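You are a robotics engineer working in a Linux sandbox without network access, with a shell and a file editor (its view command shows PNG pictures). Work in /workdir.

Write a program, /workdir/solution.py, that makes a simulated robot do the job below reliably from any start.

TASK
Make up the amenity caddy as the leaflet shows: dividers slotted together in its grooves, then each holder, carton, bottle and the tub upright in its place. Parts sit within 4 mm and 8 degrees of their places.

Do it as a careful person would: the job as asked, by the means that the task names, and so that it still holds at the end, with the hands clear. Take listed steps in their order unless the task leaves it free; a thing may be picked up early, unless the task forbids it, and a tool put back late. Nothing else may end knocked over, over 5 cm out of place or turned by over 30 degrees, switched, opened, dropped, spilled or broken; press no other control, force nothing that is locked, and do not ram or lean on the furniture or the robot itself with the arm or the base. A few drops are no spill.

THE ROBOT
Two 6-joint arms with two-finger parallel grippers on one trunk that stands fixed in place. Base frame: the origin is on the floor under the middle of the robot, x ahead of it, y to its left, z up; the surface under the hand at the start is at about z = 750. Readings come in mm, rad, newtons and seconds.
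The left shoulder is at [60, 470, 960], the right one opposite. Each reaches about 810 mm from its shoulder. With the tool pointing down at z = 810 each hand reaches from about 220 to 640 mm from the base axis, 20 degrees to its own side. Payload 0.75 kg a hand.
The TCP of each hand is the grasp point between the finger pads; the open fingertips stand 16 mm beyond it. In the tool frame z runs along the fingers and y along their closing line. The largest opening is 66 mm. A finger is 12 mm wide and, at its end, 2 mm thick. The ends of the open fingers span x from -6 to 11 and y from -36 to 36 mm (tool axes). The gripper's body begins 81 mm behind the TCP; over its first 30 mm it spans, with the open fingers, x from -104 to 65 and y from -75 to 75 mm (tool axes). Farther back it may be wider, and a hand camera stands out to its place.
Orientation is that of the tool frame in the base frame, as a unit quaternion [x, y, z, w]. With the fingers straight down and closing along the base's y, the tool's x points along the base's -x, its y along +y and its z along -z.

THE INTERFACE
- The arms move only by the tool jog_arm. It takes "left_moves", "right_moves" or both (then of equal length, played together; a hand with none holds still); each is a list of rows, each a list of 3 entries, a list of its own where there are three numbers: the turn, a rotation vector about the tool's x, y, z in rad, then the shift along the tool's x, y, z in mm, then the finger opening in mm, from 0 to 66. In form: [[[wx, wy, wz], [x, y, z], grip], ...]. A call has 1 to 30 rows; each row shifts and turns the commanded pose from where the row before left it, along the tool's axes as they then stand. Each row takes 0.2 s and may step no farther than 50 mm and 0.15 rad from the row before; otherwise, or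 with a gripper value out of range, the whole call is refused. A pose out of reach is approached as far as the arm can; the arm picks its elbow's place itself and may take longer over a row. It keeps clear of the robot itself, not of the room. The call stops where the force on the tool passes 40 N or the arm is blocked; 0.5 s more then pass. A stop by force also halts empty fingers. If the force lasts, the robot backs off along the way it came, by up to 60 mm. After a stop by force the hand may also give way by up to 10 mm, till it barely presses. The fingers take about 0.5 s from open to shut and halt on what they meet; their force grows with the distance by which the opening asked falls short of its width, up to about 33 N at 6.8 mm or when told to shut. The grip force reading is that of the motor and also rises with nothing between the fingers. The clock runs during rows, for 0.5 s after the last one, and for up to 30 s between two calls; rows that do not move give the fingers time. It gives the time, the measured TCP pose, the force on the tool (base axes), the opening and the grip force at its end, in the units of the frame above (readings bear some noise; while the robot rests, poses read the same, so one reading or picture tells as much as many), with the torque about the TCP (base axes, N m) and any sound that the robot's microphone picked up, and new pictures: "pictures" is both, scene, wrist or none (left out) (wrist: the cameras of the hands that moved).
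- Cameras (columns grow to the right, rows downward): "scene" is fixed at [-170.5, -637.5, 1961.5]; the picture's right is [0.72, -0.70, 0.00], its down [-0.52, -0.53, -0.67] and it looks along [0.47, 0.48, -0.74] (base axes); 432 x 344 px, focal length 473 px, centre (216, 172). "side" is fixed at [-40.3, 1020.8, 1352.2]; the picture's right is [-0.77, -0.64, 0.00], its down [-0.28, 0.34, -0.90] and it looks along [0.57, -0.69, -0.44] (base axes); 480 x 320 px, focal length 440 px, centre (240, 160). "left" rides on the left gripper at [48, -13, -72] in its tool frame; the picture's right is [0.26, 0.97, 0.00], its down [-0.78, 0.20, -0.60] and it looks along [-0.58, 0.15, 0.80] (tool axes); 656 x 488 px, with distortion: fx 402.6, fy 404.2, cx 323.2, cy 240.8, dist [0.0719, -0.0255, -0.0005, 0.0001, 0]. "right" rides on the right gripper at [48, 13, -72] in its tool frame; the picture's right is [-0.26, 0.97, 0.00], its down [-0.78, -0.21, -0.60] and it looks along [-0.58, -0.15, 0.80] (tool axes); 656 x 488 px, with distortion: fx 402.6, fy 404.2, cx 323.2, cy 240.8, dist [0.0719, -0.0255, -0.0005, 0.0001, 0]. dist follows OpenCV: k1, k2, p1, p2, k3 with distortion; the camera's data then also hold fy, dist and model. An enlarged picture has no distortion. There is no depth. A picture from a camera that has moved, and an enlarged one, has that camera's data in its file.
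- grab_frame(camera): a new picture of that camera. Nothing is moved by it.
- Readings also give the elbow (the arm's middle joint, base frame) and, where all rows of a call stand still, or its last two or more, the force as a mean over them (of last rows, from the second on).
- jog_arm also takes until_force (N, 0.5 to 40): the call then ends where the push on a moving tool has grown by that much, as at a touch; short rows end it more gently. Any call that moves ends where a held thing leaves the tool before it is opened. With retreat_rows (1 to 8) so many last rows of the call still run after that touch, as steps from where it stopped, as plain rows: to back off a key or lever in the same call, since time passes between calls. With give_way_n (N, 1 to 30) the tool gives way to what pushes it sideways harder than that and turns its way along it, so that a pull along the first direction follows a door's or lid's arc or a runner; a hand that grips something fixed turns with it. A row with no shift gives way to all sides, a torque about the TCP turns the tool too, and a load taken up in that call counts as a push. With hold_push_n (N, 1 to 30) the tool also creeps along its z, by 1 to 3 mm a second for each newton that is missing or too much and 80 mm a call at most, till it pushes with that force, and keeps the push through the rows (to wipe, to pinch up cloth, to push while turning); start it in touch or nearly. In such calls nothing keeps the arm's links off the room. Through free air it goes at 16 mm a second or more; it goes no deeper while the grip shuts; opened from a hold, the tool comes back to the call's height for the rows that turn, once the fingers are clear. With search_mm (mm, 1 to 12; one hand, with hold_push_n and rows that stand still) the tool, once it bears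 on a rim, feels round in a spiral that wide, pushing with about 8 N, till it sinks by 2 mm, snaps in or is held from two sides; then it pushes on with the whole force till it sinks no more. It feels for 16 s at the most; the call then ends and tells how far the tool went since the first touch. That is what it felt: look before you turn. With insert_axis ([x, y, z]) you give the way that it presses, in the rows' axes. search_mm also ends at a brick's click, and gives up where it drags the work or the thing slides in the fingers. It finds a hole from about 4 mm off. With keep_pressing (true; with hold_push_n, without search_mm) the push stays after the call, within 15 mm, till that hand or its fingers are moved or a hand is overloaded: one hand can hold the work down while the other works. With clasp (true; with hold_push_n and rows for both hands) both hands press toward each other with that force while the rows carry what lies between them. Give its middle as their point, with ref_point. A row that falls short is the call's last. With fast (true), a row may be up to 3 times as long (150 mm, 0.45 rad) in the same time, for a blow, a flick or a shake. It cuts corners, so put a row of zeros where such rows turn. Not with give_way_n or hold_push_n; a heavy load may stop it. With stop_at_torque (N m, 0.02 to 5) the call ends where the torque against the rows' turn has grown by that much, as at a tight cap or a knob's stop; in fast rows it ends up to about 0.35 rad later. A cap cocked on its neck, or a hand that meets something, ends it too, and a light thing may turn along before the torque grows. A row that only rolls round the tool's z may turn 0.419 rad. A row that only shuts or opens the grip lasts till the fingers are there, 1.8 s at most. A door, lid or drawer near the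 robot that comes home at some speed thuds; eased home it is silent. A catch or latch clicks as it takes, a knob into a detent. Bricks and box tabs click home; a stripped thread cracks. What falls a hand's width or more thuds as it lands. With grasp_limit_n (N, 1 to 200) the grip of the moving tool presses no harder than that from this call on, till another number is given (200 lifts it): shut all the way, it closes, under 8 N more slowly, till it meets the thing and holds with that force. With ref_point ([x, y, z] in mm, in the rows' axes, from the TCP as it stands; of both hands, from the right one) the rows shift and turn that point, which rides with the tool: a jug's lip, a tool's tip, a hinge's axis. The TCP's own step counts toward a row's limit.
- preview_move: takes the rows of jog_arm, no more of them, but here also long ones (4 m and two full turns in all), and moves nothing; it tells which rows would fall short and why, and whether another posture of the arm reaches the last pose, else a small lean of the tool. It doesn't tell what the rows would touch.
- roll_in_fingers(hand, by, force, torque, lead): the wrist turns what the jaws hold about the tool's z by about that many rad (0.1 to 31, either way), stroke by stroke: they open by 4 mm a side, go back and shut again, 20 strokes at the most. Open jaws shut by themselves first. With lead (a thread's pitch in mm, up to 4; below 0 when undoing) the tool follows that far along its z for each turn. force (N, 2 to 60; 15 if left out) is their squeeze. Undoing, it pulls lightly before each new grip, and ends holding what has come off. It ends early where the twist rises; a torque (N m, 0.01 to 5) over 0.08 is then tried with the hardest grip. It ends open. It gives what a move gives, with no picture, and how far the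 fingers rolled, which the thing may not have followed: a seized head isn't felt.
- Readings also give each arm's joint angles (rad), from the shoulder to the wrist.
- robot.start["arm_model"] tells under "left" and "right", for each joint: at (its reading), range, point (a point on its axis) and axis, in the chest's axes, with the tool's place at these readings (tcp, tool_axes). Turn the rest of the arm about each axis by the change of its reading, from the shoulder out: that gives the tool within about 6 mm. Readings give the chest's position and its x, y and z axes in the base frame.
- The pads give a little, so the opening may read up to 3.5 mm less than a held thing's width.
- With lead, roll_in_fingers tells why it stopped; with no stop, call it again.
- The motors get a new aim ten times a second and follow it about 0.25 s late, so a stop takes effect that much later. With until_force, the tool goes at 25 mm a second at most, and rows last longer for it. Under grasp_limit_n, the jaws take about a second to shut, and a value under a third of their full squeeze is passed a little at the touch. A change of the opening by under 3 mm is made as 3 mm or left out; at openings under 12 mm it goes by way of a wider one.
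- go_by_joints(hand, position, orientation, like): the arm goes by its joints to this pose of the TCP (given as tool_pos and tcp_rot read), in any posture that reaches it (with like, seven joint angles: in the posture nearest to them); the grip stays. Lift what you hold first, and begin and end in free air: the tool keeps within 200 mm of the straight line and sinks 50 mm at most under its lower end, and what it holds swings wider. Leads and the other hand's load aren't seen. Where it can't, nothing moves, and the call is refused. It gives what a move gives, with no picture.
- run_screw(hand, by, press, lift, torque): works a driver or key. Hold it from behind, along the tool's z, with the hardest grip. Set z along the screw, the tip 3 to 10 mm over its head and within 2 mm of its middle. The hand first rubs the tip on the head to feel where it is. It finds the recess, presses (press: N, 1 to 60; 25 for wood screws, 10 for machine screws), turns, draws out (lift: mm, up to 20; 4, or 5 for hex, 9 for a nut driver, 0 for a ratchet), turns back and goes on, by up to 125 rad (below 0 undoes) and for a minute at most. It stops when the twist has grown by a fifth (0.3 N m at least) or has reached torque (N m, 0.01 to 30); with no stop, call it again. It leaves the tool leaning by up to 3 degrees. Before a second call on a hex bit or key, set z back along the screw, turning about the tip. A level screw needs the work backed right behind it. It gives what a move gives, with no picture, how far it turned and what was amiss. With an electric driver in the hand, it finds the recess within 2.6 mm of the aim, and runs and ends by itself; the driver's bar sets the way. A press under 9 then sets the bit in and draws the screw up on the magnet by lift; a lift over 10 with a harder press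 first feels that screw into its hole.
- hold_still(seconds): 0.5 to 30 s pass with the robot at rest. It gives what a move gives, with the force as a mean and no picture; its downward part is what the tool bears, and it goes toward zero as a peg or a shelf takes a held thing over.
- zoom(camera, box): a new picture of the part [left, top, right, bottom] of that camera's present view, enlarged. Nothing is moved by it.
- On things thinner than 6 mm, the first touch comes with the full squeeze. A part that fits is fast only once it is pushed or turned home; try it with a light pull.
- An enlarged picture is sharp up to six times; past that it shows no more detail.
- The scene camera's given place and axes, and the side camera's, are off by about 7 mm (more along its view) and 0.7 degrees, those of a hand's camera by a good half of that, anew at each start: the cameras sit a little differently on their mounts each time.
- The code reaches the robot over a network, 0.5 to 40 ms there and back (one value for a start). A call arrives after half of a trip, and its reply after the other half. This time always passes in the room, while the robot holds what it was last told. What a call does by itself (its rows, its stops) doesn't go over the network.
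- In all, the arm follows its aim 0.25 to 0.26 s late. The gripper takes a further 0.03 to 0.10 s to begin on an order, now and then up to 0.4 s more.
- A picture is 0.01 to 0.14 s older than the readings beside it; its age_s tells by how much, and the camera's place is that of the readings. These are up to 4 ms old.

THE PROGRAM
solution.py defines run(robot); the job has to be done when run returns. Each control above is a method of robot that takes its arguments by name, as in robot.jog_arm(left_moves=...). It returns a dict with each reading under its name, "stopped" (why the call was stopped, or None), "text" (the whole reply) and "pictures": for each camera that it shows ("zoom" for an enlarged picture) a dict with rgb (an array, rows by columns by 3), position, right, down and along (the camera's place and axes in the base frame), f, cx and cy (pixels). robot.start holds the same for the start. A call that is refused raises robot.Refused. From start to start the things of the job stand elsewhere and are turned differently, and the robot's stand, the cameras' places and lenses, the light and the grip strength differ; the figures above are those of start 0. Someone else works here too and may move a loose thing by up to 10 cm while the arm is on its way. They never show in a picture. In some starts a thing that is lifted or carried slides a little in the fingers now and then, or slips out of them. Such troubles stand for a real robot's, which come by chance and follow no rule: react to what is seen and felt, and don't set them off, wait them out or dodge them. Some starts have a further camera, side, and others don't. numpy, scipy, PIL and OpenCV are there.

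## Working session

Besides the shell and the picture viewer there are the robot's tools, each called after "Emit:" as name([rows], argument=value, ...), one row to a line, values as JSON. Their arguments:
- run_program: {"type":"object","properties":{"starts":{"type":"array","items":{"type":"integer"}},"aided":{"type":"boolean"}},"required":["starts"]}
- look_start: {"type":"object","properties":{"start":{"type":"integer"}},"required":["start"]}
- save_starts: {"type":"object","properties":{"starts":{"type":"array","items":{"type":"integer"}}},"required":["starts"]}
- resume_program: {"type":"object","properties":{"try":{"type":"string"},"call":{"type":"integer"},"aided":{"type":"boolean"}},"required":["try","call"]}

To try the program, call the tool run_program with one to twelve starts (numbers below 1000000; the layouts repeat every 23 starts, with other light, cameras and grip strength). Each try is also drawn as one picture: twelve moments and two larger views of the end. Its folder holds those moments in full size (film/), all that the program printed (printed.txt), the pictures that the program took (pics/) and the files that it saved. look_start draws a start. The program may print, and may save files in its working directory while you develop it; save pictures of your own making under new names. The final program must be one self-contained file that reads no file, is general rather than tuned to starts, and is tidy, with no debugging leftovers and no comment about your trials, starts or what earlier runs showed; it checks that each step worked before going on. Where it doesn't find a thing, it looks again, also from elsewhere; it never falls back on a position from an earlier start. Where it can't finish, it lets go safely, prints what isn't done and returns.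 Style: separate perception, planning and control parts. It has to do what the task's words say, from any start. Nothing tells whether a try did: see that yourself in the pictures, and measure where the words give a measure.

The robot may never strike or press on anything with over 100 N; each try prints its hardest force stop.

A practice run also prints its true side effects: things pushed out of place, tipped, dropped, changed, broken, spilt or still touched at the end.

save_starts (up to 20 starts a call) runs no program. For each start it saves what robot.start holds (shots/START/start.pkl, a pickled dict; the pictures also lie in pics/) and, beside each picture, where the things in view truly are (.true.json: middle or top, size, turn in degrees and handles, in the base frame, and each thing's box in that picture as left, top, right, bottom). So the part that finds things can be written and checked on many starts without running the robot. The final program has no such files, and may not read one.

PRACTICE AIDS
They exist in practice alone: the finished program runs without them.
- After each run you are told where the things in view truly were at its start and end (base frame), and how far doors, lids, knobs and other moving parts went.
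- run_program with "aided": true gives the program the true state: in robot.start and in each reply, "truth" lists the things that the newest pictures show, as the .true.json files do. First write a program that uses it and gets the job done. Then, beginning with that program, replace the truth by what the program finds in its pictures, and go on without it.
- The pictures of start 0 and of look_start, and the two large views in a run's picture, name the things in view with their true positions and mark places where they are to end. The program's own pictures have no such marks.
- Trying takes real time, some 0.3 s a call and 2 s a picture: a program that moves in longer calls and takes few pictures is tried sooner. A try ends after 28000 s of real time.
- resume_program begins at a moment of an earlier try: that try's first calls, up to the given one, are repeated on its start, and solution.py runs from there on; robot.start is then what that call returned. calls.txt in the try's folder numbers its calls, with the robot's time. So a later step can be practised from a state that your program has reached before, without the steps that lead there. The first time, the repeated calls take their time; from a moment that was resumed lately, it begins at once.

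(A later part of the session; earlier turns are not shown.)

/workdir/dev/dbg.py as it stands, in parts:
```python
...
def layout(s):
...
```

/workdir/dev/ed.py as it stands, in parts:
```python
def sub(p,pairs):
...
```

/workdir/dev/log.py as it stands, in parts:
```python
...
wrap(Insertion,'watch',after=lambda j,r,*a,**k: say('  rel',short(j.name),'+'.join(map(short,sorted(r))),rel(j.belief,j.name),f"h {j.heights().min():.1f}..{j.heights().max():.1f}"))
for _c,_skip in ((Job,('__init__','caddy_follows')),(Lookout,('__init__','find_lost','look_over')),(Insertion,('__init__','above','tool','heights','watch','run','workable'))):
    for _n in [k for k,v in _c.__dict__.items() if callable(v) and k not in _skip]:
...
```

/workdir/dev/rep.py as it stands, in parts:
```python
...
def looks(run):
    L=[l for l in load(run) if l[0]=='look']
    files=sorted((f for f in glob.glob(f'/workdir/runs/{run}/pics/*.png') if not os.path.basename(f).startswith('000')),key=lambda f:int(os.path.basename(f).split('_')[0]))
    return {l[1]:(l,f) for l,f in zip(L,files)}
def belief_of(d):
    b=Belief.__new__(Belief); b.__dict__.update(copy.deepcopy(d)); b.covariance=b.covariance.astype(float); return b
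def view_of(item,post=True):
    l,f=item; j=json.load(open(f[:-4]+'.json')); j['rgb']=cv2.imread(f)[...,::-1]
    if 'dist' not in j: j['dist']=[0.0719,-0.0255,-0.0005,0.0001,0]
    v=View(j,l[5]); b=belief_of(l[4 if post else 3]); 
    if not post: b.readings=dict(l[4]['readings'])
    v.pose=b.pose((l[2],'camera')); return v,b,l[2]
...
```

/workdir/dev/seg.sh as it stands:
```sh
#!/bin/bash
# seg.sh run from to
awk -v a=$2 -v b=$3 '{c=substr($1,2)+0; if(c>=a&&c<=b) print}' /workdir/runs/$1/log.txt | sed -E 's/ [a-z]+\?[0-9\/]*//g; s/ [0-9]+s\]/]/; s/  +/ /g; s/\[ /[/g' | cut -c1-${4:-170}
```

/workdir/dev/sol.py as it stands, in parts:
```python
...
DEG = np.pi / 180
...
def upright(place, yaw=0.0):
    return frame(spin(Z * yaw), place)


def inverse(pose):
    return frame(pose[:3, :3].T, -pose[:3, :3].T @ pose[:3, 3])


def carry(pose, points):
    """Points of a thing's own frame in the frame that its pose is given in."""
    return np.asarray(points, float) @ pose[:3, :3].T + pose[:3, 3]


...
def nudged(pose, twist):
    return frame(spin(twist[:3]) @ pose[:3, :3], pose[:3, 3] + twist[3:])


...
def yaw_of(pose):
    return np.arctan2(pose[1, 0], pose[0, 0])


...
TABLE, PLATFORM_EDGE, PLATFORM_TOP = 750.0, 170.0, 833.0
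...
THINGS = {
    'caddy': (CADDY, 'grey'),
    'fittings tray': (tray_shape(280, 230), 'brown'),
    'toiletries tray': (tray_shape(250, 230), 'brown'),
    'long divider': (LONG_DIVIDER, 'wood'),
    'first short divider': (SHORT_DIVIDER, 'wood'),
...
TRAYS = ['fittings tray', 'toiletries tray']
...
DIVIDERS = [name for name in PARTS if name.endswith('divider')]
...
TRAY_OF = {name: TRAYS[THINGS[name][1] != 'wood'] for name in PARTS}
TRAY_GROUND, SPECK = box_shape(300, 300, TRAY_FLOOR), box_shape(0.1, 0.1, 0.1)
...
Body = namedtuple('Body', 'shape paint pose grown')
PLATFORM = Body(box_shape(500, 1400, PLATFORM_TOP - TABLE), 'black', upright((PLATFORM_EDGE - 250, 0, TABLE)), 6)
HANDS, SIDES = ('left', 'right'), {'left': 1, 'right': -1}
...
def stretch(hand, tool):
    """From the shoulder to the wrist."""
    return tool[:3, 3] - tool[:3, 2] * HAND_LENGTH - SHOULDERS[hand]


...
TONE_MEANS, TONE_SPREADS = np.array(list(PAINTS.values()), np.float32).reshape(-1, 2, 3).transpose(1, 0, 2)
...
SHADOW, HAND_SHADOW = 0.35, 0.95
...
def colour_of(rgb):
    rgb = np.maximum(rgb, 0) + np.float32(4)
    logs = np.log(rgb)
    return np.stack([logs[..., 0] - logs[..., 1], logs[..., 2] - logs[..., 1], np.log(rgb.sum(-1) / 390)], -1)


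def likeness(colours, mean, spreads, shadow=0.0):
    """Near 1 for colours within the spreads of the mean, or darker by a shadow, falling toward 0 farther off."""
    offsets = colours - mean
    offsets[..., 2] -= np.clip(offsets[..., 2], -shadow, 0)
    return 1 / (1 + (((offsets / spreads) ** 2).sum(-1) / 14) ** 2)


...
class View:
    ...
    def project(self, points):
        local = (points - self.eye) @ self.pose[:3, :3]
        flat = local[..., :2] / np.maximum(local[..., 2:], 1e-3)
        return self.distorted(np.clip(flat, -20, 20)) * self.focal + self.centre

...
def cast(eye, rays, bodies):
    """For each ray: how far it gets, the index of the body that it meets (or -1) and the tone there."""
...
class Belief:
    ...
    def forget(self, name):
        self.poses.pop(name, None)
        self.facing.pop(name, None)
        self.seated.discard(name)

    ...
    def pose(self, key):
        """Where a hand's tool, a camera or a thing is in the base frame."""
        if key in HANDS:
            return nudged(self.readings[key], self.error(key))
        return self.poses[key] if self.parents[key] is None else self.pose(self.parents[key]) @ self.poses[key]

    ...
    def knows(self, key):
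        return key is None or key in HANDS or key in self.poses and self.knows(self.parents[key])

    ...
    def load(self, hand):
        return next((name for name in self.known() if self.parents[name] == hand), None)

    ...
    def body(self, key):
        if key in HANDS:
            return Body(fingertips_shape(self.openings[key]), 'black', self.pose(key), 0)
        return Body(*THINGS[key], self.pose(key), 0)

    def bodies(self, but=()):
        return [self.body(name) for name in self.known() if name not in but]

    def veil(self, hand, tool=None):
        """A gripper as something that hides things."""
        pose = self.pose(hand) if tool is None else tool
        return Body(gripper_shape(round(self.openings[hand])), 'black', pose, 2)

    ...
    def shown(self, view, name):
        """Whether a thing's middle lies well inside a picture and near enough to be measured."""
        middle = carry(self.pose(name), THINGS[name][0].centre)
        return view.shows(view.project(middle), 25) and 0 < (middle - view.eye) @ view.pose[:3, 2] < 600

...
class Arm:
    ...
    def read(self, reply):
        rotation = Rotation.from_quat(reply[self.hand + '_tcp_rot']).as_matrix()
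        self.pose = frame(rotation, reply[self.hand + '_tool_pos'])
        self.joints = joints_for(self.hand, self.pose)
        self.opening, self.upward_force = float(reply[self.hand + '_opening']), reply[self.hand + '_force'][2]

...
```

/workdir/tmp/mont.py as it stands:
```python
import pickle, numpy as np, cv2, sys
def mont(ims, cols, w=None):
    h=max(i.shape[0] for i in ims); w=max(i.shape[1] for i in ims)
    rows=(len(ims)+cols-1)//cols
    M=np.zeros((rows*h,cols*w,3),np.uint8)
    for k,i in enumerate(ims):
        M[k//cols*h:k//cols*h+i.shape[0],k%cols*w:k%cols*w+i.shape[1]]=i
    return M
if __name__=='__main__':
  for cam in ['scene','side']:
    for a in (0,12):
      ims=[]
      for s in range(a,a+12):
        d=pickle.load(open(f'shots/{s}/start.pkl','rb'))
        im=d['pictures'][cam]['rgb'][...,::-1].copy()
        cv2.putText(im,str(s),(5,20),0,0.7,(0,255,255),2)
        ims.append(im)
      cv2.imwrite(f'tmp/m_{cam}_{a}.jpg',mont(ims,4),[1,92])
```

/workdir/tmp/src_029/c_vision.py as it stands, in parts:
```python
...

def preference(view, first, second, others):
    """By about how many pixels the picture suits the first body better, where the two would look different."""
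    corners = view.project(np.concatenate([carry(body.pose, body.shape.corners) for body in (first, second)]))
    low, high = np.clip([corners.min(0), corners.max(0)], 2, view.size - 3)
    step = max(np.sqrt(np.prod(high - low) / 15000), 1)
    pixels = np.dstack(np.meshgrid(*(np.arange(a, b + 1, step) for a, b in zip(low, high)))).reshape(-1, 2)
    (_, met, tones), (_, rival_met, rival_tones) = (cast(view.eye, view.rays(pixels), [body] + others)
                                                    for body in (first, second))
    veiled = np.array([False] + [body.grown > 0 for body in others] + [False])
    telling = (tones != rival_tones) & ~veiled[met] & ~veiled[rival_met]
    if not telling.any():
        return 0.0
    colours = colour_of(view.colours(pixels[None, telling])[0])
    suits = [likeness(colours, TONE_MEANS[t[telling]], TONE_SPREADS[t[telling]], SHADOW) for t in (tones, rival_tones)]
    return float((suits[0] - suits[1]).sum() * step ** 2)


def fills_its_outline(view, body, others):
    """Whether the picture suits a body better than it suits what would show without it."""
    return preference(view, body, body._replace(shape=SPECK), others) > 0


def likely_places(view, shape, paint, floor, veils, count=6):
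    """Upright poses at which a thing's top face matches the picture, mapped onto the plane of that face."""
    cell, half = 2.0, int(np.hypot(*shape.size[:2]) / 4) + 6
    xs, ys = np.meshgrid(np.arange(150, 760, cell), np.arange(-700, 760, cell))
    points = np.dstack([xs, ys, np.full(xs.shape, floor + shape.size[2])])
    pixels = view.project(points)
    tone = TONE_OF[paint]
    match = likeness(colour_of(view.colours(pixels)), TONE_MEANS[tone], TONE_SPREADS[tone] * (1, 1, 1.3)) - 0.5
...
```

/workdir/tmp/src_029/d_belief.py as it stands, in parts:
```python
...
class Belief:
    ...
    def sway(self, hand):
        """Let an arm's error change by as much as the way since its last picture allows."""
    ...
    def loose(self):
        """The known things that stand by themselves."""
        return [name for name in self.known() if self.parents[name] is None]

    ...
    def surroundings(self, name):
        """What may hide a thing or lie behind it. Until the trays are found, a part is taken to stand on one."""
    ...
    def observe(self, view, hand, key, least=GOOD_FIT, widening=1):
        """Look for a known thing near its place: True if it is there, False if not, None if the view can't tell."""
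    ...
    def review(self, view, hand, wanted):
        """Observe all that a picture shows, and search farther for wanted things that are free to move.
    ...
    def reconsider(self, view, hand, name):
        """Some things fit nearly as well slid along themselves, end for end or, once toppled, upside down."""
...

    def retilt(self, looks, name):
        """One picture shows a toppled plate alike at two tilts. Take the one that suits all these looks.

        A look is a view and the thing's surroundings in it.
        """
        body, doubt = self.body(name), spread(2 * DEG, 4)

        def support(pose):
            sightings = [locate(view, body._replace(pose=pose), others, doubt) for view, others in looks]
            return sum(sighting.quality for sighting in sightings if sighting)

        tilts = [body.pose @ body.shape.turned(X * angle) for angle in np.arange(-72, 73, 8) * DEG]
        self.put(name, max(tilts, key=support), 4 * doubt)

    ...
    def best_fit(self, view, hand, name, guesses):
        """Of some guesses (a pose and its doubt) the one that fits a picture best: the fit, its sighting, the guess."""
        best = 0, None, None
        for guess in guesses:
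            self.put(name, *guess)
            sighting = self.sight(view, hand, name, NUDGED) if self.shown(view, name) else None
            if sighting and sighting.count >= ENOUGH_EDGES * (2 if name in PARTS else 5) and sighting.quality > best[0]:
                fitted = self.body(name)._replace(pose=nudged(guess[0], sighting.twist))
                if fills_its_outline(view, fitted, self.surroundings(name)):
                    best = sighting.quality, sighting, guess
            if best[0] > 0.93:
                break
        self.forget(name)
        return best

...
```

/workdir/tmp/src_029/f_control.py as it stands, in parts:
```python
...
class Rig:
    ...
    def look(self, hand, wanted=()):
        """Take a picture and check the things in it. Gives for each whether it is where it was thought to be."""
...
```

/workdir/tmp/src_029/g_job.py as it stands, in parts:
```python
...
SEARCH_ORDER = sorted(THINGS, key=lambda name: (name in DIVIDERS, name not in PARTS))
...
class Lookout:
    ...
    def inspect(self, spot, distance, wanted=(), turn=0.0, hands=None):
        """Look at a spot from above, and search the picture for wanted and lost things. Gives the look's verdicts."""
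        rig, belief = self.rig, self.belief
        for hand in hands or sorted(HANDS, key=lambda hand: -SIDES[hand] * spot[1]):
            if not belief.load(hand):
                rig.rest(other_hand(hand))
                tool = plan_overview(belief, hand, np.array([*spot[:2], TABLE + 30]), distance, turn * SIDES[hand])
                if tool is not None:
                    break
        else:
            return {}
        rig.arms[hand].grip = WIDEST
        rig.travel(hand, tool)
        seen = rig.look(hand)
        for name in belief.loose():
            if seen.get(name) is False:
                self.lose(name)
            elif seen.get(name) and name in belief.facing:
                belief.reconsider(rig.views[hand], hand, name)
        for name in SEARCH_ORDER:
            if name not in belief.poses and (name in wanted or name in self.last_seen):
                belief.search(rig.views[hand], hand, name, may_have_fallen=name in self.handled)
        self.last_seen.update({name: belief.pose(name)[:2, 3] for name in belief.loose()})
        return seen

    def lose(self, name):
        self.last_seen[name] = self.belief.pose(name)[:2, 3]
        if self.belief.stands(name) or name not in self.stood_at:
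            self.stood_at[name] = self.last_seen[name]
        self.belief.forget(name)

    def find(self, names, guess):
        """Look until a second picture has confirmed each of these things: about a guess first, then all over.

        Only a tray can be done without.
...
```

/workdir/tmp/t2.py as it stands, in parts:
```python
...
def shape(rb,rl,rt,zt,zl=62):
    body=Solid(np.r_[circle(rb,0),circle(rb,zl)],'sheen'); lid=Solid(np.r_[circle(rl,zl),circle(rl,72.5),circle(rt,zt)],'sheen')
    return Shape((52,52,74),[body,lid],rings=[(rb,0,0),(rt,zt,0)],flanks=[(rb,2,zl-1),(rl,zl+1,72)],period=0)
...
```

```bash
cd /workdir && python3 - <<'E'
import json,glob,numpy as np
for s in range(23):
    j=json.load(open(glob.glob(f'/workdir/shots/{s}/pics/*scene.true.json')[0]))
    sh=[t for t in j if 'short' in t['name']]; lo=[t for t in j if 'long div' in t['name']]
    if len(sh)==2:
        a,b=[np.array(t['centre'][:2]) for t in sh]; y=np.radians(sh[0]['yaw']); d=np.array([np.cos(y),np.sin(y)]); n=np.array([-d[1],d[0]])
        print(s,'gap %.0f side %.0f'%(abs((a-b)@d)-103,abs((a-b)@n)),[t['yaw'] for t in sh],'long off %.0f'%((np.array(lo[0]['centre'][:2])-a)@n) if lo else None)
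E
sed -n 1,60p dev/dbg.py
```

```text
import sys,glob,pickle,time,json
sys.path.insert(0,'/workdir/dev'); sys.path.insert(0,'/workdir/tmp')
from sol import *
from mont import mont
np.set_printoptions(precision=2, suppress=True, linewidth=170)
NAMES={'amenity caddy':['caddy'],'long divider':['long divider'],'short divider':['first short divider','second short divider'],'bottle holder':['first holder','second holder'],'orange shampoo bottle':['shampoo'],'white conditioner bottle':['conditioner'],'green shower gel bottle':['shower gel'],'pink lotion bottle':['lotion'],'blue dental kit carton':['dental kit'],'yellow shower cap carton':['shower cap'],'purple soap carton':['soap'],'teal cotton pad tub':['tub'],'toiletries tray':['toiletries tray'],'fittings tray':['fittings tray']}
def true_poses(things):
    P={}
    for t in things:
        for n in NAMES.get(t['name'],[]):
            if n not in P:
                P[n]=upright([*t['centre'][:2],t['foot_top_z'][0]],t['yaw']*DEG); break
    return P
def layout(s):
    from ov import truth
    T={}
    for k in (s%23,s%23+23):
        if k<40:
            for t in truth(k): T[(t['name'],tuple(t['centre']))]=t
    P=true_poses(T.values())
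    if 'fittings tray' not in P: P['fittings tray']=P['long divider']@frame(place=(0,18,-5))
    return P
def toolpose(r,h): return frame(Rotation.from_quat(r[h+'_tcp_rot']).as_matrix(),r[h+'_tool_pos'])
def overlay(view,bodies,which=None,im=None,scale=1):
    im=np.clip(view.rgb,0,255).astype('u1')[...,::-1].copy() if im is None else im
    if scale!=1: im=cv2.resize(im,None,fx=scale,fy=scale,interpolation=cv2.INTER_CUBIC)
    for i,b in enumerate(bodies):
        if b.grown>0 or (which is not None and i not in which): continue
        e=trace(view,b,bodies[:i]+bodies[i+1:],np.zeros(3))
        for p,k in zip(e.pixels,np.digitize(-e.weights,[-.9,-.3])): cv2.circle(im,tuple(np.rint(((p+.5)*scale-.5)*16).astype(int)),14,[(0,0,255),(0,255,0),(255,128,0)][k],-1,cv2.LINE_AA,4)
    return imTraceback (most recent call last):
  File "<stdin>", line 4, in <module>
TypeError: string indices must be integers, not 'str'
```

```bash
cd /workdir && python3 - <<'E'
import sys; sys.path.insert(0,'dev')
from dbg import *
for s in range(23):
    P=layout(s)
    if 'second short divider' not in P: print(s,'-'); continue
    a,b=P['first short divider'],P['second short divider']; r=inverse(a)@b
    print(s,'gap %.0f side %.0f yaw %.0f'%(abs(r[0,3])-103,abs(r[1,3]),yaw_of(r)/DEG),'long',(inverse(a)@P['long divider'])[:2,3].round() if 'long divider' in P else None)
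E
```

```text
0 gap 33 side 0 yaw 0 long [-68.  60.]
1 gap 33 side 0 yaw 0 long [-68.  60.]
2 gap 33 side 2 yaw -0 long [-68.  60.]
3 gap 33 side 1 yaw 0 long [68. 61.]
4 gap 33 side 1 yaw 0 long [-67.  60.]
5 gap 33 side 1 yaw 0 long [-68.  61.]
6 gap 33 side 0 yaw 0 long [-68.  60.]
7 gap 33 side 0 yaw 0 long [-68.  60.]
8 gap 33 side 0 yaw 0 long [-68.  60.]
9 gap 33 side 1 yaw 0 long [-69.  60.]
10 gap 33 side 0 yaw 0 long [-68.  60.]
11 gap 33 side 0 yaw 0 long [-68.  60.]
12 gap 33 side 0 yaw -0 long [-68.  60.]
13 gap 33 side 1 yaw 0 long [-68.  60.]
14 gap 33 side 0 yaw 0 long [-68.  60.]
15 gap 33 side 0 yaw 0 long [-68.  60.]
16 gap 33 side 1 yaw 0 long [68. 59.]
17 gap 33 side 0 yaw 0 long [-68.  60.]
18 gap 33 side 0 yaw 0 long [-68.  60.]
19 gap 33 side 0 yaw 0 long [-68.  60.]
20 gap 33 side 1 yaw 0 long [-68.  60.]
21 gap 33 side 0 yaw 0 long [-68.  60.]
22 gap 33 side 0 yaw 0 long [-68.  60.]
```

```bash
cd /workdir && cat > tmp/st2.py <<'E'
import sys; sys.path.insert(0,'/workdir/dev')
from rep import *
def comparison(view, first, second, others):
    corners = view.project(np.concatenate([carry(body.pose, body.shape.corners) for body in (first, second)]))
    low, high = np.clip([corners.min(0), corners.max(0)], 2, view.size - 3)
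    step = max(np.sqrt(np.prod(high - low) / 15000), 1)
    pixels = np.dstack(np.meshgrid(*(np.arange(a, b + 1, step) for a, b in zip(low, high)))).reshape(-1, 2)
    rays=view.rays(pixels)
    (depth, met, tones), (_, rival_met, rival_tones) = (cast(view.eye, rays, [body] + others) for body in (first, second))
    veiled = np.array([False] + [body.grown > 0 for body in others] + [False])
    telling = (tones != rival_tones) & ~veiled[met] & ~veiled[rival_met]
    if not telling.any(): return np.zeros((0,3)),np.zeros(0)
    colours = colour_of(view.colours(pixels[None, telling])[0])
    suits = [likeness(colours, TONE_MEANS[t[telling]], TONE_SPREADS[t[telling]], SHADOW) for t in (tones, rival_tones)]
    return view.eye+rays[telling]*depth[telling,None],(suits[0] - suits[1])
def worst(v,body,others):
    p,g=comparison(v,body,body._replace(shape=SPECK),others)
    x=carry(inverse(body.pose),p)[:,0]; L=body.shape.size[0]
    r=[]
    for c in np.arange(-L/2+12,L/2-11,4):
        m=np.abs(x-c)<12
        if m.sum()>20: r.append(g[m].mean())
    return (min(r),np.median(r)) if r else (np.nan,np.nan)
runs=[f.split('/')[1] for f in sorted(glob.glob('runs/*/log.pkl')) if int(f.split('/')[1][:3]) in (18,24,26,27,28,29)][int(sys.argv[1])::2]
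for run in runs:
    LL=looks(run); out=[]
    for c in list(LL)[:4]:
        if LL[c][0][2]!='left': continue
        v,b,h=view_of(LL[c]); 
        if not all(b.knows(n) for n in DIVIDERS) or not b.shown(v,'long divider'): continue
        P={n:b.pose(n) for n in DIVIDERS}
        for n in DIVIDERS: b.forget(n)
        def sur(): return b.bodies()+[b.veil(x) for x in HANDS]+[PLATFORM]+([] if b.knows('fittings tray') else [Body(TRAY_GROUND,'brown',upright((*P['long divider'][:2,3],TABLE)),0)])
        t=[worst(v,Body(*THINGS[n],P[n],0),sur())[0] for n in DIVIDERS]
        D=P[DIVIDERS[1]].copy(); D[:3,3]=(P[DIVIDERS[1]][:3,3]+P[DIVIDERS[2]][:3,3])/2
        d=worst(v,Body(*THINGS['long divider'],D,0),sur())[0]
        print(run,c,' '.join('%.2f'%x for x in t),'%.2f'%d,flush=True)
E
export OMP_NUM_THREADS=1; (python3 tmp/st2.py 0 > tmp/st2_0.txt & python3 tmp/st2.py 1 > tmp/st2_1.txt; wait); cat tmp/st2_?.txt | python3 -c "
import sys,numpy as np
R=[l.split() for l in sys.stdin]; A=np.array([[float(x) for x in r[2:]] for r in R]); print(len(R))
print(np.nanpercentile(A,[0,1,5,25,50,75,95,99,100],axis=0).round(2))
for r,a in zip(R,A):
    if np.nanmin(a[:3])<0.1 or not a[3]<-0.2: print(*r)
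"
```

```text
0
nanTraceback (most recent call last):
  File "/workdir/tmp/st2.py", line 32, in <module>
    for n in DIVIDERS: b.forget(n)
                       ~~~~~~~~^^^
  File "/workdir/dev/sol.py", line 805, in forget
    self.seated.discard(name)
    ^^^^^^^^^^^
AttributeError: 'Belief' object has no attribute 'seated'. Did you mean: 'seat'?
Traceback (most recent call last):
  File "/workdir/tmp/st2.py", line 32, in <module>
    for n in DIVIDERS: b.forget(n)
                       ~~~~~~~~^^^
  File "/workdir/dev/sol.py", line 805, in forget
    self.seated.discard(name)
    ^^^^^^^^^^^
AttributeError: 'Belief' object has no attribute 'seated'. Did you mean: 'seat'?
numpy/lib/_nanfunctions_impl.py:1616: RuntimeWarning: Mean of empty slice
  return np.nanmean(a, axis, out=out, keepdims=keepdims)
```

```bash
cd /workdir && sed -i "s/b.covariance=b.covariance.astype(float); return b/b.covariance=b.covariance.astype(float); b.__dict__.setdefault('seated',set()); return b/" dev/rep.py
export OMP_NUM_THREADS=1; (python3 tmp/st2.py 0 > tmp/st2_0.txt & python3 tmp/st2.py 1 > tmp/st2_1.txt; wait); cat tmp/st2_?.txt | python3 -c "
import sys,numpy as np
R=[l.split() for l in sys.stdin]; A=np.array([[float(x) for x in r[2:]] for r in R]); print(len(R))
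print(np.nanpercentile(A,[0,1,5,25,50,75,95,99,100],axis=0).round(2))
for r,a in zip(R,A):
    if np.nanmin(a[:3])<0.1 or not a[3]<-0.2: print(*r)
"
```

```text
79
[[-0.78  0.39  0.34 -0.94]
 [ 0.04  0.4   0.39 -0.92]
 [ 0.44  0.5   0.47 -0.91]
 [ 0.58  0.59  0.56 -0.9 ]
 [ 0.64  0.63  0.62 -0.88]
 [ 0.7   0.69  0.68 -0.84]
 [ 0.74  0.75  0.74 -0.8 ]
 [ 0.78  0.77  0.77 -0.65]
 [ 0.8   0.79  0.77 -0.48]]
029_start180 7 -0.78 0.68 0.74 -0.70
```

```bash
cd /workdir && python3 - <<'E'
import sys; sys.path.insert(0,'dev')
from ed import sub
sub('c_vision.py',[
('''def preference(view, first, second, others):
    """By about how many pixels the picture suits the first body better, where the two would look different."""
''','''def compare(view, first, second, others):
    """Sample a picture where two bodies would look different.

    Gives the points that the first would show, how much better it suits each (-1 to 1) and a sample's area.
    """
'''),
('''    (_, met, tones), (_, rival_met, rival_tones) = (cast(view.eye, view.rays(pixels), [body] + others)
                                                    for body in (first, second))
''','''    rays = view.rays(pixels)
    (depth, met, tones), (_, rival_met, rival_tones) = (cast(view.eye, rays, [body] + others)
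                                                        for body in (first, second))
'''),
('''        return 0.0
    colours = colour_of(view.colours(pixels[None, telling])[0])
''','''        return np.zeros((0, 3)), np.zeros(0), 0.0
    colours = colour_of(view.colours(pixels[None, telling])[0])
'''),
('''    return float((suits[0] - suits[1]).sum() * step ** 2)
''','''    return view.eye + rays[telling] * np.minimum(depth[telling, None], 1e4), suits[0] - suits[1], step ** 2


def preference(view, first, second, others):
    """By about how many pixels the picture suits the first body better than the second."""
    _, gains, area = compare(view, first, second, others)
    return gains.sum() * area
'''),
('''    return preference(view, body, body._replace(shape=SPECK), others) > 0
''','''    return preference(view, body, body._replace(shape=SPECK), others) > 0


def has_gap(view, body, others):
    """Whether what lies behind a body shows across a stretch of its length, as between two things in a row."""
    points, gains, _ = compare(view, body, body._replace(shape=SPECK), others)
    along = carry(inverse(body.pose), points)[:, 0]
    stretches = (gains[np.abs(along - middle) < 12] for middle in np.linspace(-0.3, 0.3, 31) * body.shape.size[0])
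    return any(len(stretch) > 20 and stretch.mean() < -0.3 for stretch in stretches)
'''),
])
sub('d_belief.py',[
('''                fitted = self.body(name)._replace(pose=nudged(guess[0], sighting.twist))
                if fills_its_outline(view, fitted, self.surroundings(name)):
''','''                scene = view, self.body(name)._replace(pose=nudged(guess[0], sighting.twist)), self.surroundings(name)
                if fills_its_outline(*scene) and not (name in DIVIDERS and has_gap(*scene)):
'''),
('''    def retilt(self, looks, name):''','''    def mistook_dividers(self, view):
        """Whether a picture shows that what was taken for the long divider is two short ones in a row."""
        name = DIVIDERS[0]
        return name in self.loose() and has_gap(view, self.body(name), self.surroundings(name))

    def retilt(self, looks, name):'''),
])
sub('g_job.py',[
('''        seen = rig.look(hand)
        for name in belief.loose():
            if seen.get(name) is False:
                self.lose(name)
            elif seen.get(name) and name in belief.facing:
                belief.reconsider(rig.views[hand], hand, name)
        for name in SEARCH_ORDER:
            if name not in belief.poses and (name in wanted or name in self.last_seen):
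                belief.search(rig.views[hand], hand, name, may_have_fallen=name in self.handled)
        self.last_seen.update({name: belief.pose(name)[:2, 3] for name in belief.loose()})
        return seen
''','''        seen = rig.look(hand)
        if seen.get(DIVIDERS[0]) and belief.mistook_dividers(rig.views[hand]):
            seen.update(dict.fromkeys(DIVIDERS, False))
        for name in belief.loose():
            if seen.get(name) is False:
                self.lose(name)
            elif seen.get(name) and name in belief.facing:
                belief.reconsider(rig.views[hand], hand, name)
        self.search(hand, wanted)
        return seen

    def search(self, hand, wanted):
        """Search a hand's last picture. The short dividers wait for the long one, whose halves look like them."""
        belief = self.belief
        for name in SEARCH_ORDER:
            if name not in belief.poses and (name in wanted or name in self.last_seen):
                found = belief.search(self.rig.views[hand], hand, name, may_have_fallen=name in self.handled)
                if name == DIVIDERS[0] and not found:
                    break
        self.last_seen.update({name: belief.pose(name)[:2, 3] for name in belief.loose()})
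'''),
])
E
sed -i "s/(Lookout,('__init__','find_lost','look_over'))/(Lookout,('__init__','find_lost','look_over','search'))/" dev/log.py
./build.sh; cat > tmp/t_gap.py <<'E'
import sys; sys.path.insert(0,'/workdir/dev')
from rep import *
np.set_printoptions(precision=1,suppress=True,linewidth=200)
ORDER=[n for n in SEARCH_ORDER if TRAY_OF.get(n)==TRAYS[0] or n==TRAYS[0]]
def go(run,calls,keep=False):
    LL=looks(run); b=None
    for c in calls:
        v,pre,h=view_of(LL[c],post=False)
        if b is None: b=pre
        b.readings=dict(pre.readings); b.sway(h); b.observe(v,h,h)
        seen=b.review(v,h,[])
        m=bool(seen.get(DIVIDERS[0])) and b.mistook_dividers(v)
        if m: seen.update(dict.fromkeys(DIVIDERS,False))
        for n in b.loose():
            if seen.get(n) is False: b.forget(n)
        for n in ORDER:
            if n not in b.poses:
                f=b.search(v,h,n)
                if n==DIVIDERS[0] and not f: break
        print(run,c,'mistook' if m else '',[(n[:6],b.pose(n)[:2,3].round().tolist(),seen.get(n)) for n in DIVIDERS if b.knows(n)],flush=True)
go('029_start180',[3,5,7]); go('029_start180',[5,7]); go('029_start180',[7]); go('029_start180',[67]);go('029_start180',[91])
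E
OMP_NUM_THREADS=1 python3 tmp/t_gap.py; sed -n '/def look/,/def /p' src/f_control.py
```

```text
029_start180 3  [('long d', [502.0, 445.0], None), ('first ', [445.0, 374.0], None), ('second', [439.0, 509.0], None)]
029_start180 5  [('long d', [508.0, 443.0], True), ('first ', [450.0, 373.0], True), ('second', [445.0, 509.0], True)]
029_start180 7  [('long d', [507.0, 443.0], True), ('first ', [450.0, 373.0], None), ('second', [445.0, 509.0], True)]
029_start180 5 mistook [('long d', [509.0, 440.0], False), ('first ', [448.0, 507.0], False), ('second', [451.0, 371.0], False)]
029_start180 7  [('long d', [508.0, 441.0], True), ('first ', [447.0, 508.0], True), ('second', [450.0, 372.0], None)]
029_start180 7 mistook [('long d', [508.0, 442.0], False), ('first ', [446.0, 508.0], False)]
029_start180 67 mistook [('long d', [512.0, 438.0], False), ('first ', [452.0, 506.0], False), ('second', [451.0, 370.0], False)]
029_start180 91 mistook [('long d', [513.0, 437.0], False), ('first ', [453.0, 505.0], False), ('second', [452.0, 370.0], False)]
    def look(self, hand, wanted=()):
        """Take a picture and check the things in it. Gives for each whether it is where it was thought to be."""
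        belief = self.belief
        view = self.views[hand] = View(self.robot.grab_frame(camera=hand)['pictures'][hand], self.gains[hand])
        belief.sway(hand)
        if self.calibrations[hand] < 4 and belief.openings[hand] > WIDEST - 3:
            self.calibrations[hand] += bool(belief.observe(view, hand, hand, SURE_FIT))
        return belief.review(view, hand, wanted)
```

```bash
cd /workdir && cat > tmp/t_gap2.py <<'E'
import sys,re; sys.path.insert(0,'/workdir/dev')
from rep import *
n=0;bad=0
for f in sorted(glob.glob('runs/*/log.txt')):
    t=open(f).read(); run=f.split('/')[1]
    if not re.search(r'search (lodi|fishdi|seshdi) True .* t([3-9]\d|1\d\d) ',t): continue
    try: LL=looks(run)
    except Exception as e: print(run,e); continue
    lines={int(m[0]):m[1] for m in re.findall(r'\[(\d+) \d+s\] look (.*)',t)}
    out=[]
    for c,it in LL.items():
        d=it[0][4]
        for name,s in zip(DIVIDERS,('lodi','fishdi','seshdi')):
            if name in d['poses'] and d['parents'][name] is None and d['poses'][name][2,2]<.95 and s+'+' in lines[c]:
                v,b,h=view_of(it); g=has_gap(v,b.body(name),b.surroundings(name)); out.append(f"{c}{s[0]}{'GAP' if g else ''}")
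    print(run,' '.join(out),flush=True)
E
OMP_NUM_THREADS=1 python3 tmp/t_gap2.py; dev/seg.sh 029_start187 259 334 170 | grep -v ' mv ' | head -90
```

```text
020_start112 144s
021_start112 67l 69l 72l 74l 76l 78l 227f 229f 232f 234f 236f 238f
021_start113 154f 156f 159f 161f 163f 165f 173f 175f 178f 180f 182f 184f 195f 198f 200f 202f 204f
021_start114 48l 50l 53l 55l 57l 59l 62l 64l 66l 68l 71l 73l 75l 77l 80l 82l 84l 86l 89l 91l 93l 95l 98l 100l 102l 104l 107l 109l 111l
021_start115 108f 110f 113f 115f 117f 119f 208s 210s 213s 215s 217s 219s
024_start145 175s 178s 180s 182s 184s 187s 189s 191s 193s 196s 198s 200s 202s 205s 207s 209s 211s 214s 216s 218s 220s 223s 225s 227s
[259] look r caddy+92/116 tub+62/85 fitr+99/201
[259] rel tub caddy+tub [-1.4 -0.2 -0.5] tilt [-0.3 -0.3] yaw 0.00 sd [0.33, 0.38, 0.17] h -0.7..-0.3
[259] ## install soap
[259] ## fetch soap
[259] ## take_hold soap
[261] look r soap+98/70~14 caddy+89/241~4 fitr+100/28 lodi+86/67 fiho+99/90 seho+93/87 tub+68/46 shca+98/68
[263] look r soap+99/97 caddy+91/217 fitr+100/14 lodi+81/52 fiho+96/78 seho+85/82 tub+63/42 shca+98/41
[267] grip r 0 -> 51.6 10.9
[268] ## approach
[268] ## plan
[269] STOPPED stopped in row 15 (right hand): the held thing left the tool; the commanded pose is now the measured one
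[269] TEXT stopped in row 15 (right hand): the held thing left the tool; the commanded pose is now the measured one
[270] ## lose soap
[270] ## fetch soap
[270] ## find ['soap'] [475.6 -228.5]
[270] ## inspect [475.6 -228.5] 500 ['soap']
[274] look r totr+97/227~13 deki+97/90 shca+97/92 shamp+95/65 condi+88/63 shge+100/19~2 lotio+95/64
[274] search soap True [476.8 -230.1 755. ] 41 t0 
[274] ## inspect [476.8 -230.1] 450 ['soap']
[276] look r caddy+80/95 totr+96/190~12 lodi+56/17 deki+93/90 shca+100/95 soap+86/56 shamp+92/41 condi+84/57 lotio+91/64
[276] ## take_hold soap
[278] look r soap+98/71~10 caddy+88/248~5 fitr+100/27 lodi+91/74 fishdi+99/14 fiho+100/92 seho+94/90 tub+64/49 shca+97/81
[280] look r soap+100/101 caddy+90/230 fitr+100/28 lodi+89/73 fiho+99/83 seho+93/88 tub+68/46 shca+97/55
[283] grip r 0 -> 51.6 10.7
[284] ## approach
[284] ## plan
[284] #FAILED approach
[284] ## put_down right
[288] grip r 62.0 -> 61.5 0.0
[289] ## fetch soap
[289] ## take_hold soap
[291] look r soap+100/41~13 shca+83/24~10
[293] look r soap+100/68
[296] grip r 0 -> 51.6 11.3
[297] ## approach
[297] ## plan
[297] #FAILED approach
[297] ## put_down right
[301] grip r 66.0 -> 65.7 0.1
[302] ## fetch soap
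[302] ## take_hold soap
[304] look r soap+99/50~8
[306] look r soap+100/64~2
[309] grip r 0 -> 51.6 10.8
[310] ## approach
[310] ## plan
[314] look l caddy+89/184~10 soap+98/57~7 lodi+92/75 fishdi+95/15 seshdi+79/18 fiho+96/72 seho+91/41 tub+79/44
[315] look r caddy+65/31~11 soap+99/49~2 seho+92/15 tub+76/56
[315] rel soap caddy+soap [5.8 -4.4 94.1] tilt [-2.3 -2.4] yaw -0.38 sd [0.81, 0.53, 0.88] h 92.3..95.8
[317] look l caddy+92/176 soap+94/61~2 lodi+85/38 fishdi+92/14 fiho+96/63 tub+79/27
[318] look r caddy+88/68 soap+100/49 seho+72/32 tub+68/116
[318] rel soap caddy+soap [-3.2 -3.6 41.1] tilt [1.1 0.6] yaw -0.81 sd [0.33, 0.26, 0.39] h 40.4..41.7
[318] ## enter
[321] stir r 1.2 miss [0.2 -1. -1.4] F [3.2 6.9 -1.3]
[322] look l caddy+94/179 soap+90/38 lodi+79/39 fishdi+91/14 fiho+96/69 tub+71/19
[323] look r caddy+93/88 soap+100/49 seho+62/21 tub+67/115
[323] rel soap caddy+soap [-0.8 1.3 26.8] tilt [0.8 0.2] yaw -0.01 sd [0.4, 0.32, 0.29] h 26.5..27.1
[323] ## lower
[323] ## sink 0
[329] look l caddy+91/176 soap+91/23 lodi+81/37 fishdi+91/14 fiho+95/68 seho+75/15 tub+71/20
[330] look r caddy+87/88 soap+100/49 seshdi+92/18~5 tub+64/117
[330] rel soap caddy+soap [1.7 -0.2 0.8] tilt [0.6 -1. ] yaw 0.20 sd [0.63, 0.37, 0.33] h 0.1..1.4
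[330] ## release
[331] grip r 59.3522634271259 -> 59.7 0.1
[333] look l caddy+93/178 soap+98/47 lodi+84/43 fishdi+84/14 fiho+95/61 seho+99/51 tub+75/24
[334] look r caddy+91/86 soap+96/58 lodi!27/41 seshdi!31/64 seho+79/39 tub+63/116
[334] rel soap caddy+soap [1.8 -1.4 -0.3] tilt [0.8 0.2] yaw -0.01 sd [0.46, 0.34, 0.17] h -0.6..0.1
[334] ## install shower cap
[334] ## fetch shower cap
[334] ## take_hold shower cap
```

```bash
cd /workdir && sed -n 1,290p src/e_planning.py; grep -l 'FAILED approach' runs/02[4-9]*/log.txt runs/018*/log.txt | xargs grep -c 'FAILED approach'
```

```text
# ======================================================================================
# Planning: where parts belong, how to hold them, where to look from and which way to go
# ======================================================================================

BACK_ROW, FRONT_ROW, COLUMNS = 20.25, -29.75, (-73.75, 14.5, 88.25)


def in_caddy(x, y, yaw=0.0):
    return 'caddy', upright((x, y, CADDY_FLOOR), yaw)


def in_holder(name, bore):
    return name, upright((BORES[bore], 0, BORE_FLOOR))


# The leaflet's steps. Each names its parts, what they sit in and their poses there.
LEAFLET = [
    {'long divider': in_caddy(0, LONG_GROOVE)},
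    {'first short divider': in_caddy(SHORT_GROOVES[0], 0, 90 * DEG),
     'second short divider': in_caddy(SHORT_GROOVES[1], 0, 90 * DEG)},
    {'first holder': in_caddy(COLUMNS[0], BACK_ROW), 'second holder': in_caddy(COLUMNS[1], BACK_ROW)},
    {'tub': in_caddy(COLUMNS[2], BACK_ROW)},
    {'soap': in_caddy(COLUMNS[2], FRONT_ROW), 'shower cap': in_caddy(COLUMNS[1], FRONT_ROW),
     'dental kit': in_caddy(COLUMNS[0], FRONT_ROW)},
    {'shampoo': in_holder('first holder', 0), 'conditioner': in_holder('first holder', 1),
     'shower gel': in_holder('second holder', 0), 'lotion': in_holder('second holder', 1)},
]
PLACES = {name: place for step in LEAFLET for name, place in step.items()}

# shape: the fingertips' depths below its top and their offsets along it, the best first
PINCHES = {
    LONG_DIVIDER: ((16,), (0, 14, -14, 30, -50)),
    SHORT_DIVIDER: ((16, 12), (12, 18, 25, 32, -30, -37)),
    HOLDER: ((11.5,), (0, -10, 10)),
    TUB: ((24, 18, 12), (0,)),
    LARGE_CARTON: ((20, 15, 11), (0, -12, 12)),
    SMALL_CARTON: ((20, 15, 11), (0, -7, 7)),
    BOTTLE: ((32, 26), (0,)),
}
SQUEEZES = {LARGE_CARTON: 12, SMALL_CARTON: 12, TUB: 16, BOTTLE: 22}
RESTS = {hand: frame(tool_rotation(-20 * DEG * side), (330, 330 * side, 980)) for hand, side in SIDES.items()}
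LEANS = np.array([0, 10, -10, 20, -20, 30, -30, 40, -40]) * DEG
GRIPPER_BALLS = np.array([(0, 0, -8, 40), (0, -40, -58, 34), (0, 40, -58, 34), (0, -48, -95, 38), (0, 48, -95, 38),
                          (48, 0, -88, 34), (-70, 0, -116, 50), (0, 0, -150, 50), (0, 0, -200, 50)], float)

STAND_OFF, SHOVE = 7.0, 130.0

# margin is the clearance that the fingers need; below zero they may rest on what the thing lies on.
Grasp = namedtuple('Grasp', 'hand hold width depth opening margin', defaults=[1.5])
Setting = namedtuple('Setting', 'seat short opening')


def platform_gap(tool, opening):
    """How far a gripper is from the robot's own platform."""
    gripper = gripper_shape(round(opening))
    beyond = np.maximum(carry(tool, gripper.corners)[:, ::2] - (PLATFORM_EDGE, PLATFORM_TOP), 0)
    edge = np.array([PLATFORM_EDGE, tool[1, 3], PLATFORM_TOP]) + np.outer(np.linspace(-150, 150, 31), Y)
    return min(np.linalg.norm(beyond, axis=1).min(), gripper.distance(carry(inverse(tool), edge)).min())


def strain(hand, reading, opening=WIDEST, spare=1):
    """How awkward a pose is for an arm: 0 where it is easy, inf where it hasn't that much to spare for corrections."""
    span, joints = np.linalg.norm(stretch(hand, reading)), joints_for(hand, reading)
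    forearm, wrist, roll = np.abs(joints[3:])
    gap = platform_gap(reading, opening) if reading[0, 3] < 400 else np.inf
    if spare > min((span - 220) / 20, (600 - span) / 10, (1.19 - joints[1]) / 0.05, (0.8 + joints[1]) / 0.05,
                   (1.9 - forearm) / 0.2, (wrist - 0.2) / 0.1, (2.13 - wrist) / 0.08, (2.9 - roll) / 0.2,
                   (gap - 4) / 6):
        return np.inf
    return ((max(span - 520, 0) / 35) ** 2 + (max(32 - gap, 0) / 7) ** 2 + 2 * max(0.6 - wrist, 0)
            + max(roll - 1.8, 0) * (1 + 8 * max(wrist - 1.5, 0)))


def arm_balls(hand, tool):
    """Balls (x, y, z, radius) that cover an arm from its elbow on."""
    elbow, wrist, _ = arm_links(hand, joints_for(hand, tool))
    return np.r_[np.c_[carry(tool, GRIPPER_BALLS[:, :3]), GRIPPER_BALLS[:, 3]],
                 np.c_[np.linspace(elbow, wrist, 6), np.full(6, 45)]]


def gap_between(balls, others):
    return (np.linalg.norm(balls[:, None, :3] - others[:, :3], axis=2) - balls[:, 3:] - others[:, 3]).min()


@functools.lru_cache(None)
def outline(shape):
    return np.r_[edge_points(shape, 1000 * Z, 2.5)[0], shape.corners]


class Room:
    """The table and the bodies that a gripper has to keep clear of."""

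    FAR = 30.0

    def __init__(self, bodies):
        self.bodies = bodies + [PLATFORM]
        self.points = np.concatenate([carry(body.pose, outline(body.shape)) for body in self.bodies])

    def clearance(self, tool, opening):
        gripper = gripper_shape(round(opening))
        local, corners = carry(inverse(tool), self.points), carry(tool, gripper.corners)
        local = local[(np.abs(local - gripper.centre) < gripper.extent + self.FAR).all(1)]
        gaps = [gripper.distance(local).min(initial=self.FAR), corners[:, 2].min() - TABLE]
        for body in self.bodies:
            local = carry(inverse(body.pose), corners)
            if (np.abs(local - body.shape.centre) < body.shape.extent + self.FAR).all(1).any():
                gaps.append(body.shape.distance(local).min())
        return min(gaps)

    def gap_around(self, shape, pose):
        """How much room the foot of an upright thing has to its sides."""
        local = carry(inverse(pose), self.points[::3]) * (1, 1, 0) + shape.centre
        return shape.hull.distance(local).min()

    def height_along(self, start, end, width):
        """How high things stand within that width of a way."""
        way, points = (end - start)[:2], self.points[:, :2] - start[:2]
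        share = np.clip(points @ way / (way @ way + 1e-6), 0, 1)
        near = np.linalg.norm(points - np.outer(share, way), axis=1) < width
        return self.points[near & (self.points[:, 0] > PLATFORM_EDGE + 1), 2].max(initial=TABLE + 45)


def turns_of(shape):
    """The turns about its own upright axis that leave a thing as it was."""
    return [upright((0, 0, 0), yaw) for yaw in np.arange(0, 2 * np.pi - 0.01, shape.period or 15 * DEG)]


def pinch(tips, heading, lean):
    """The tool's pose with the middle of its fingertips at this point."""
    rotation = tool_rotation(heading, lean)
    return frame(rotation, tips - rotation @ FINGERTIP)


def holds_of(shape):
    """Ways to hold a thing from above: the tool's pose in its frame, the width, the depth and how poor a way it is."""
    depths, offsets = PINCHES[shape]
    length, width, height = shape.size
    sides = [(0.0, width)] + [(np.pi, width)] * (shape.period > np.pi)
    sides += [(np.pi / 2, length)] if width < length < WIDEST - 10 else []
    for (heading, across), depth, offset, lean in itertools.product(sides, depths, offsets, LEANS):
        tips = spin(Z * heading)[:, 0] * offset if across == length else X * offset
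        poor = (lean / 0.45) ** 2 + 0.1 * (depths[0] - depth) + 0.04 * (abs(offset) - abs(offsets[0]))
        yield pinch(tips + Z * (height - depth), heading, lean), across, depth, poor


def best_turn(belief, hand, room, poses, hold, width, rise, needed, wanted):
    """Of a thing's equal poses the one that suits a hold best: its cost, its index and the fingers' clearance."""
    tools = [pose @ hold for pose in poses]
    strains = [max(strain(hand, belief.as_read(hand, shifted(tool, Z * z))) for z in (0, rise)) for tool in tools]
    strains = [value + 0.05 * abs(joints_for(hand, tool)[5]) for value, tool in zip(strains, tools)]
    best = np.inf, 0, 0
    for index in np.argsort(strains):
        if strains[index] >= best[0]:
            break
        clearance = room.clearance(tools[index], width)
        if clearance >= needed:
            best = min(best, (strains[index] + 6 * (max(wanted - clearance, 0) / wanted) ** 2, index, clearance))
    return best


def plan_setting(belief, hand, name, hold, width, room, needed):
    """How to set a part into its place with this hold, and the cost of it.

    Where the fingers have no room to follow it all the way down, they let it slide the last bit.
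    """
    parent, seat = PLACES[name]
    seats = [seat @ turn for turn in turns_of(THINGS[name][0])]
    for short in (0, 8, 16):
        poses = [shifted(belief.pose(parent) @ seat, Z * (short + 3)) for seat in seats]
        cost, index, clearance = best_turn(belief, hand, room, poses, hold, width, 80 - short, needed, 9)
        if np.isfinite(cost):
            break
    cost += short * (2 if name in DIVIDERS else 0.5)
    return cost, Setting(seats[index], short, min(width + np.clip(clearance, 6, 12), WIDEST))


def plan_grasp(belief, name, needed):
    """The hand and the hold that serve best both to pick a part up, with the clearance needed, and to set it in."""
    shape, pose = THINGS[name][0], belief.pose(name)
    room, turns = Room(belief.bodies(but=[name])), np.array(turns_of(shape))
    around = Room(belief.bodies(but=[name]) + [belief.veil(hand) for hand in HANDS if belief.load(hand)])
    best, best_cost = None, np.inf
    for hold, width, depth, poor in sorted(holds_of(shape), key=lambda way: way[3]):
        for hand in itertools.filterfalse(belief.load, HANDS):
            if poor >= best_cost:
                return best
            cost, index, clearance = best_turn(belief, hand, around, pose @ turns, hold, width, 110, needed, 14)
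            if poor + cost < best_cost:
                cost += plan_setting(belief, hand, name, hold, width, room, 2.5)[0]
            if poor + cost < best_cost:
                opening = min(width + np.clip(clearance, 10, 24), WIDEST)
                best, best_cost = Grasp(hand, turns[index] @ hold, width, depth, opening), poor + cost
    return best


def side_holds_of(shape, pose):
    """Ways to hold a toppled thing by its upper side, clear of where another hand takes it: as in holds_of."""
    up = pose[2, :3] * (1, 1, 0)
    up = unit(up * (np.abs(up) == np.abs(up).max()) if shape.period else up)
    across = np.cross(Z, up)
    thickness, breadth = np.linalg.norm(shape.size * (up, across), axis=1)
    if breadth < WIDEST - 10:
        closing, width, offsets = across, breadth, np.array([0.25, 0.35]) * shape.size[2]
    else:
        closing, width, offsets = Z, shape.size[2], np.array([0.25, -0.25, 0.37, -0.37]) * breadth
    if width > WIDEST - 10:
        return
    lying = frame(np.c_[np.cross(closing, up), closing, up], shape.centre)
    depth = min(thickness + 0.5, 21) if shape.period else thickness / 2 + 5.5
    for offset, heading, lean in itertools.product(offsets, (0, np.pi), LEANS[:3 if depth < 8 else 7]):
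        yield lying @ pinch(X * offset + Z * (thickness / 2 - depth), heading, lean), width, depth, (lean / 0.3) ** 2


def plan_meeting(belief, hand, name, hold):
    """The tool's pose in which a hand holds a toppled part out, nearly upright, for the other; and its cost."""
    taker, top = other_hand(hand), Z * THINGS[name][0].size[2]
    side_behind = spin(Z * -np.arctan2(hold[1, 2], hold[0, 2]))
    best, best_cost = None, np.inf
    for heading, tilt, x, y in itertools.product((30, 50, 70, 90), (25, 35, 45), (330, 390), (0, 80)):
        rotation = spin(-Z * SIDES[hand] * heading * DEG) @ spin(Y * tilt * DEG) @ side_behind
        place = frame(rotation, (x, y * SIDES[hand], TABLE + 180))
        cost = strain(hand, place @ hold, spare=2) + tilt / 30 + min(
            strain(taker, place @ pinch(top, turn, 0), spare=2) for turn in (0, np.pi))
        if cost < best_cost:
            best, best_cost = place @ hold, cost
    return best, best_cost


def plan_lift(belief, name, tried):
    """A grasp that lifts a toppled part so that it can be handed over, rather not where one was tried. Or None."""
    pose, room = belief.pose(name), Room(belief.bodies(but=[name]))
    best, best_cost = None, np.inf
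    holds = side_holds_of(THINGS[name][0], pose)
    for (hold, width, depth, poor), hand, spare in itertools.product(holds, HANDS, (14, 9, 6)):
        opening = min(width + spare, WIDEST)
        clearance = room.clearance(shifted(pose @ hold, 6 * Z), opening)
        cost = (poor + 14 - spare + max(8 - clearance, 0)
                + 10 * sum(np.linalg.norm((hold - old.hold)[:3, 3]) < 8 for old in tried)
                + max(strain(hand, belief.as_read(hand, shifted(pose @ hold, Z * z))) for z in (0, 80)))
        if cost < best_cost and clearance > -1:
            cost += plan_meeting(belief, hand, name, hold)[1]
            if cost < best_cost:
                best, best_cost = Grasp(hand, hold, width, depth, opening, -6), cost
    return best


def fits_in(belief, hand, tool, opening, name, needed):
    """Whether an arm can take a pose at a thing, with the clearance needed from all the others."""
    return (np.isfinite(strain(hand, belief.as_read(hand, tool), opening, spare=0))
            and Room(belief.bodies(but=[name])).clearance(tool, opening) >= needed)


def plan_parking(belief, hand, name, hold, width):
    """A pose in front of the trays in which a held part can be stood, best with room to fall over. Or None."""
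    shape, room = THINGS[name][0], Room(belief.bodies(but=[name]))
    poses = [upright((x, y, TABLE), yaw) for x in (240, 270, 300, 330) for y in range(-440, 441, 40)
             for yaw in np.arange(4) * np.pi / 2]
    poses = [pose for pose in poses if not belief.covers(TRAYS + ['caddy'], pose[:3, 3])]
    for gap in (65, 25):
        roomy = [pose for pose in poses if room.gap_around(shape, pose) > gap]
        cost, index, _ = best_turn(belief, hand, room, roomy, hold, width, 80, 5, 20)
        if np.isfinite(cost):
            return roomy[index]
    return None


def next_stop(belief, places):
    """The caddy's pose, squared up, toward the first of these places that it can slide nearer to. None if to none.

    A place is x, y and how near is near enough.
    """
    start, room = belief.pose('caddy'), Room([belief.body(name) for name in belief.loose() if name != 'caddy'])
    least = min(room.gap_around(CADDY, start) - 1, 3)
    for x, y, tolerance in places:
        way = twist_between(start, squared(upright((x, y, TABLE), yaw_of(start))))
        stops = [nudged(start, way * share) for share in np.linspace(0, 1, 40)]
        stop = list(itertools.takewhile(lambda pose: room.gap_around(CADDY, pose) > least, stops))[-1]
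        if np.linalg.norm((stop - start)[:2, 3]) > tolerance:
            return squared(stop)
    return None


def plan_drawing_near(belief):
    """The caddy's next stop on its way out in front of the trays, and then in between the arms."""
    x, y = belief.pose('caddy')[:2, 3]
    beside = [tray for tray in TRAYS if belief.knows(tray) and abs(y) > 35 and y * belief.pose(tray)[1, 3] < 0]
    fronts = [carry(belief.pose(tray), THINGS[tray][0].corners)[:, 0].min() for tray in beside]
    near = np.clip(min([x] + [front - CADDY_SIZE[1] / 2 - 10 for front in fronts]), 290, 310)
runs/024_start145/log.txt:1
runs/025_start138/log.txt:1
runs/025_start141/log.txt:1
runs/025_start145/log.txt:1
runs/029_start187/log.txt:2
```

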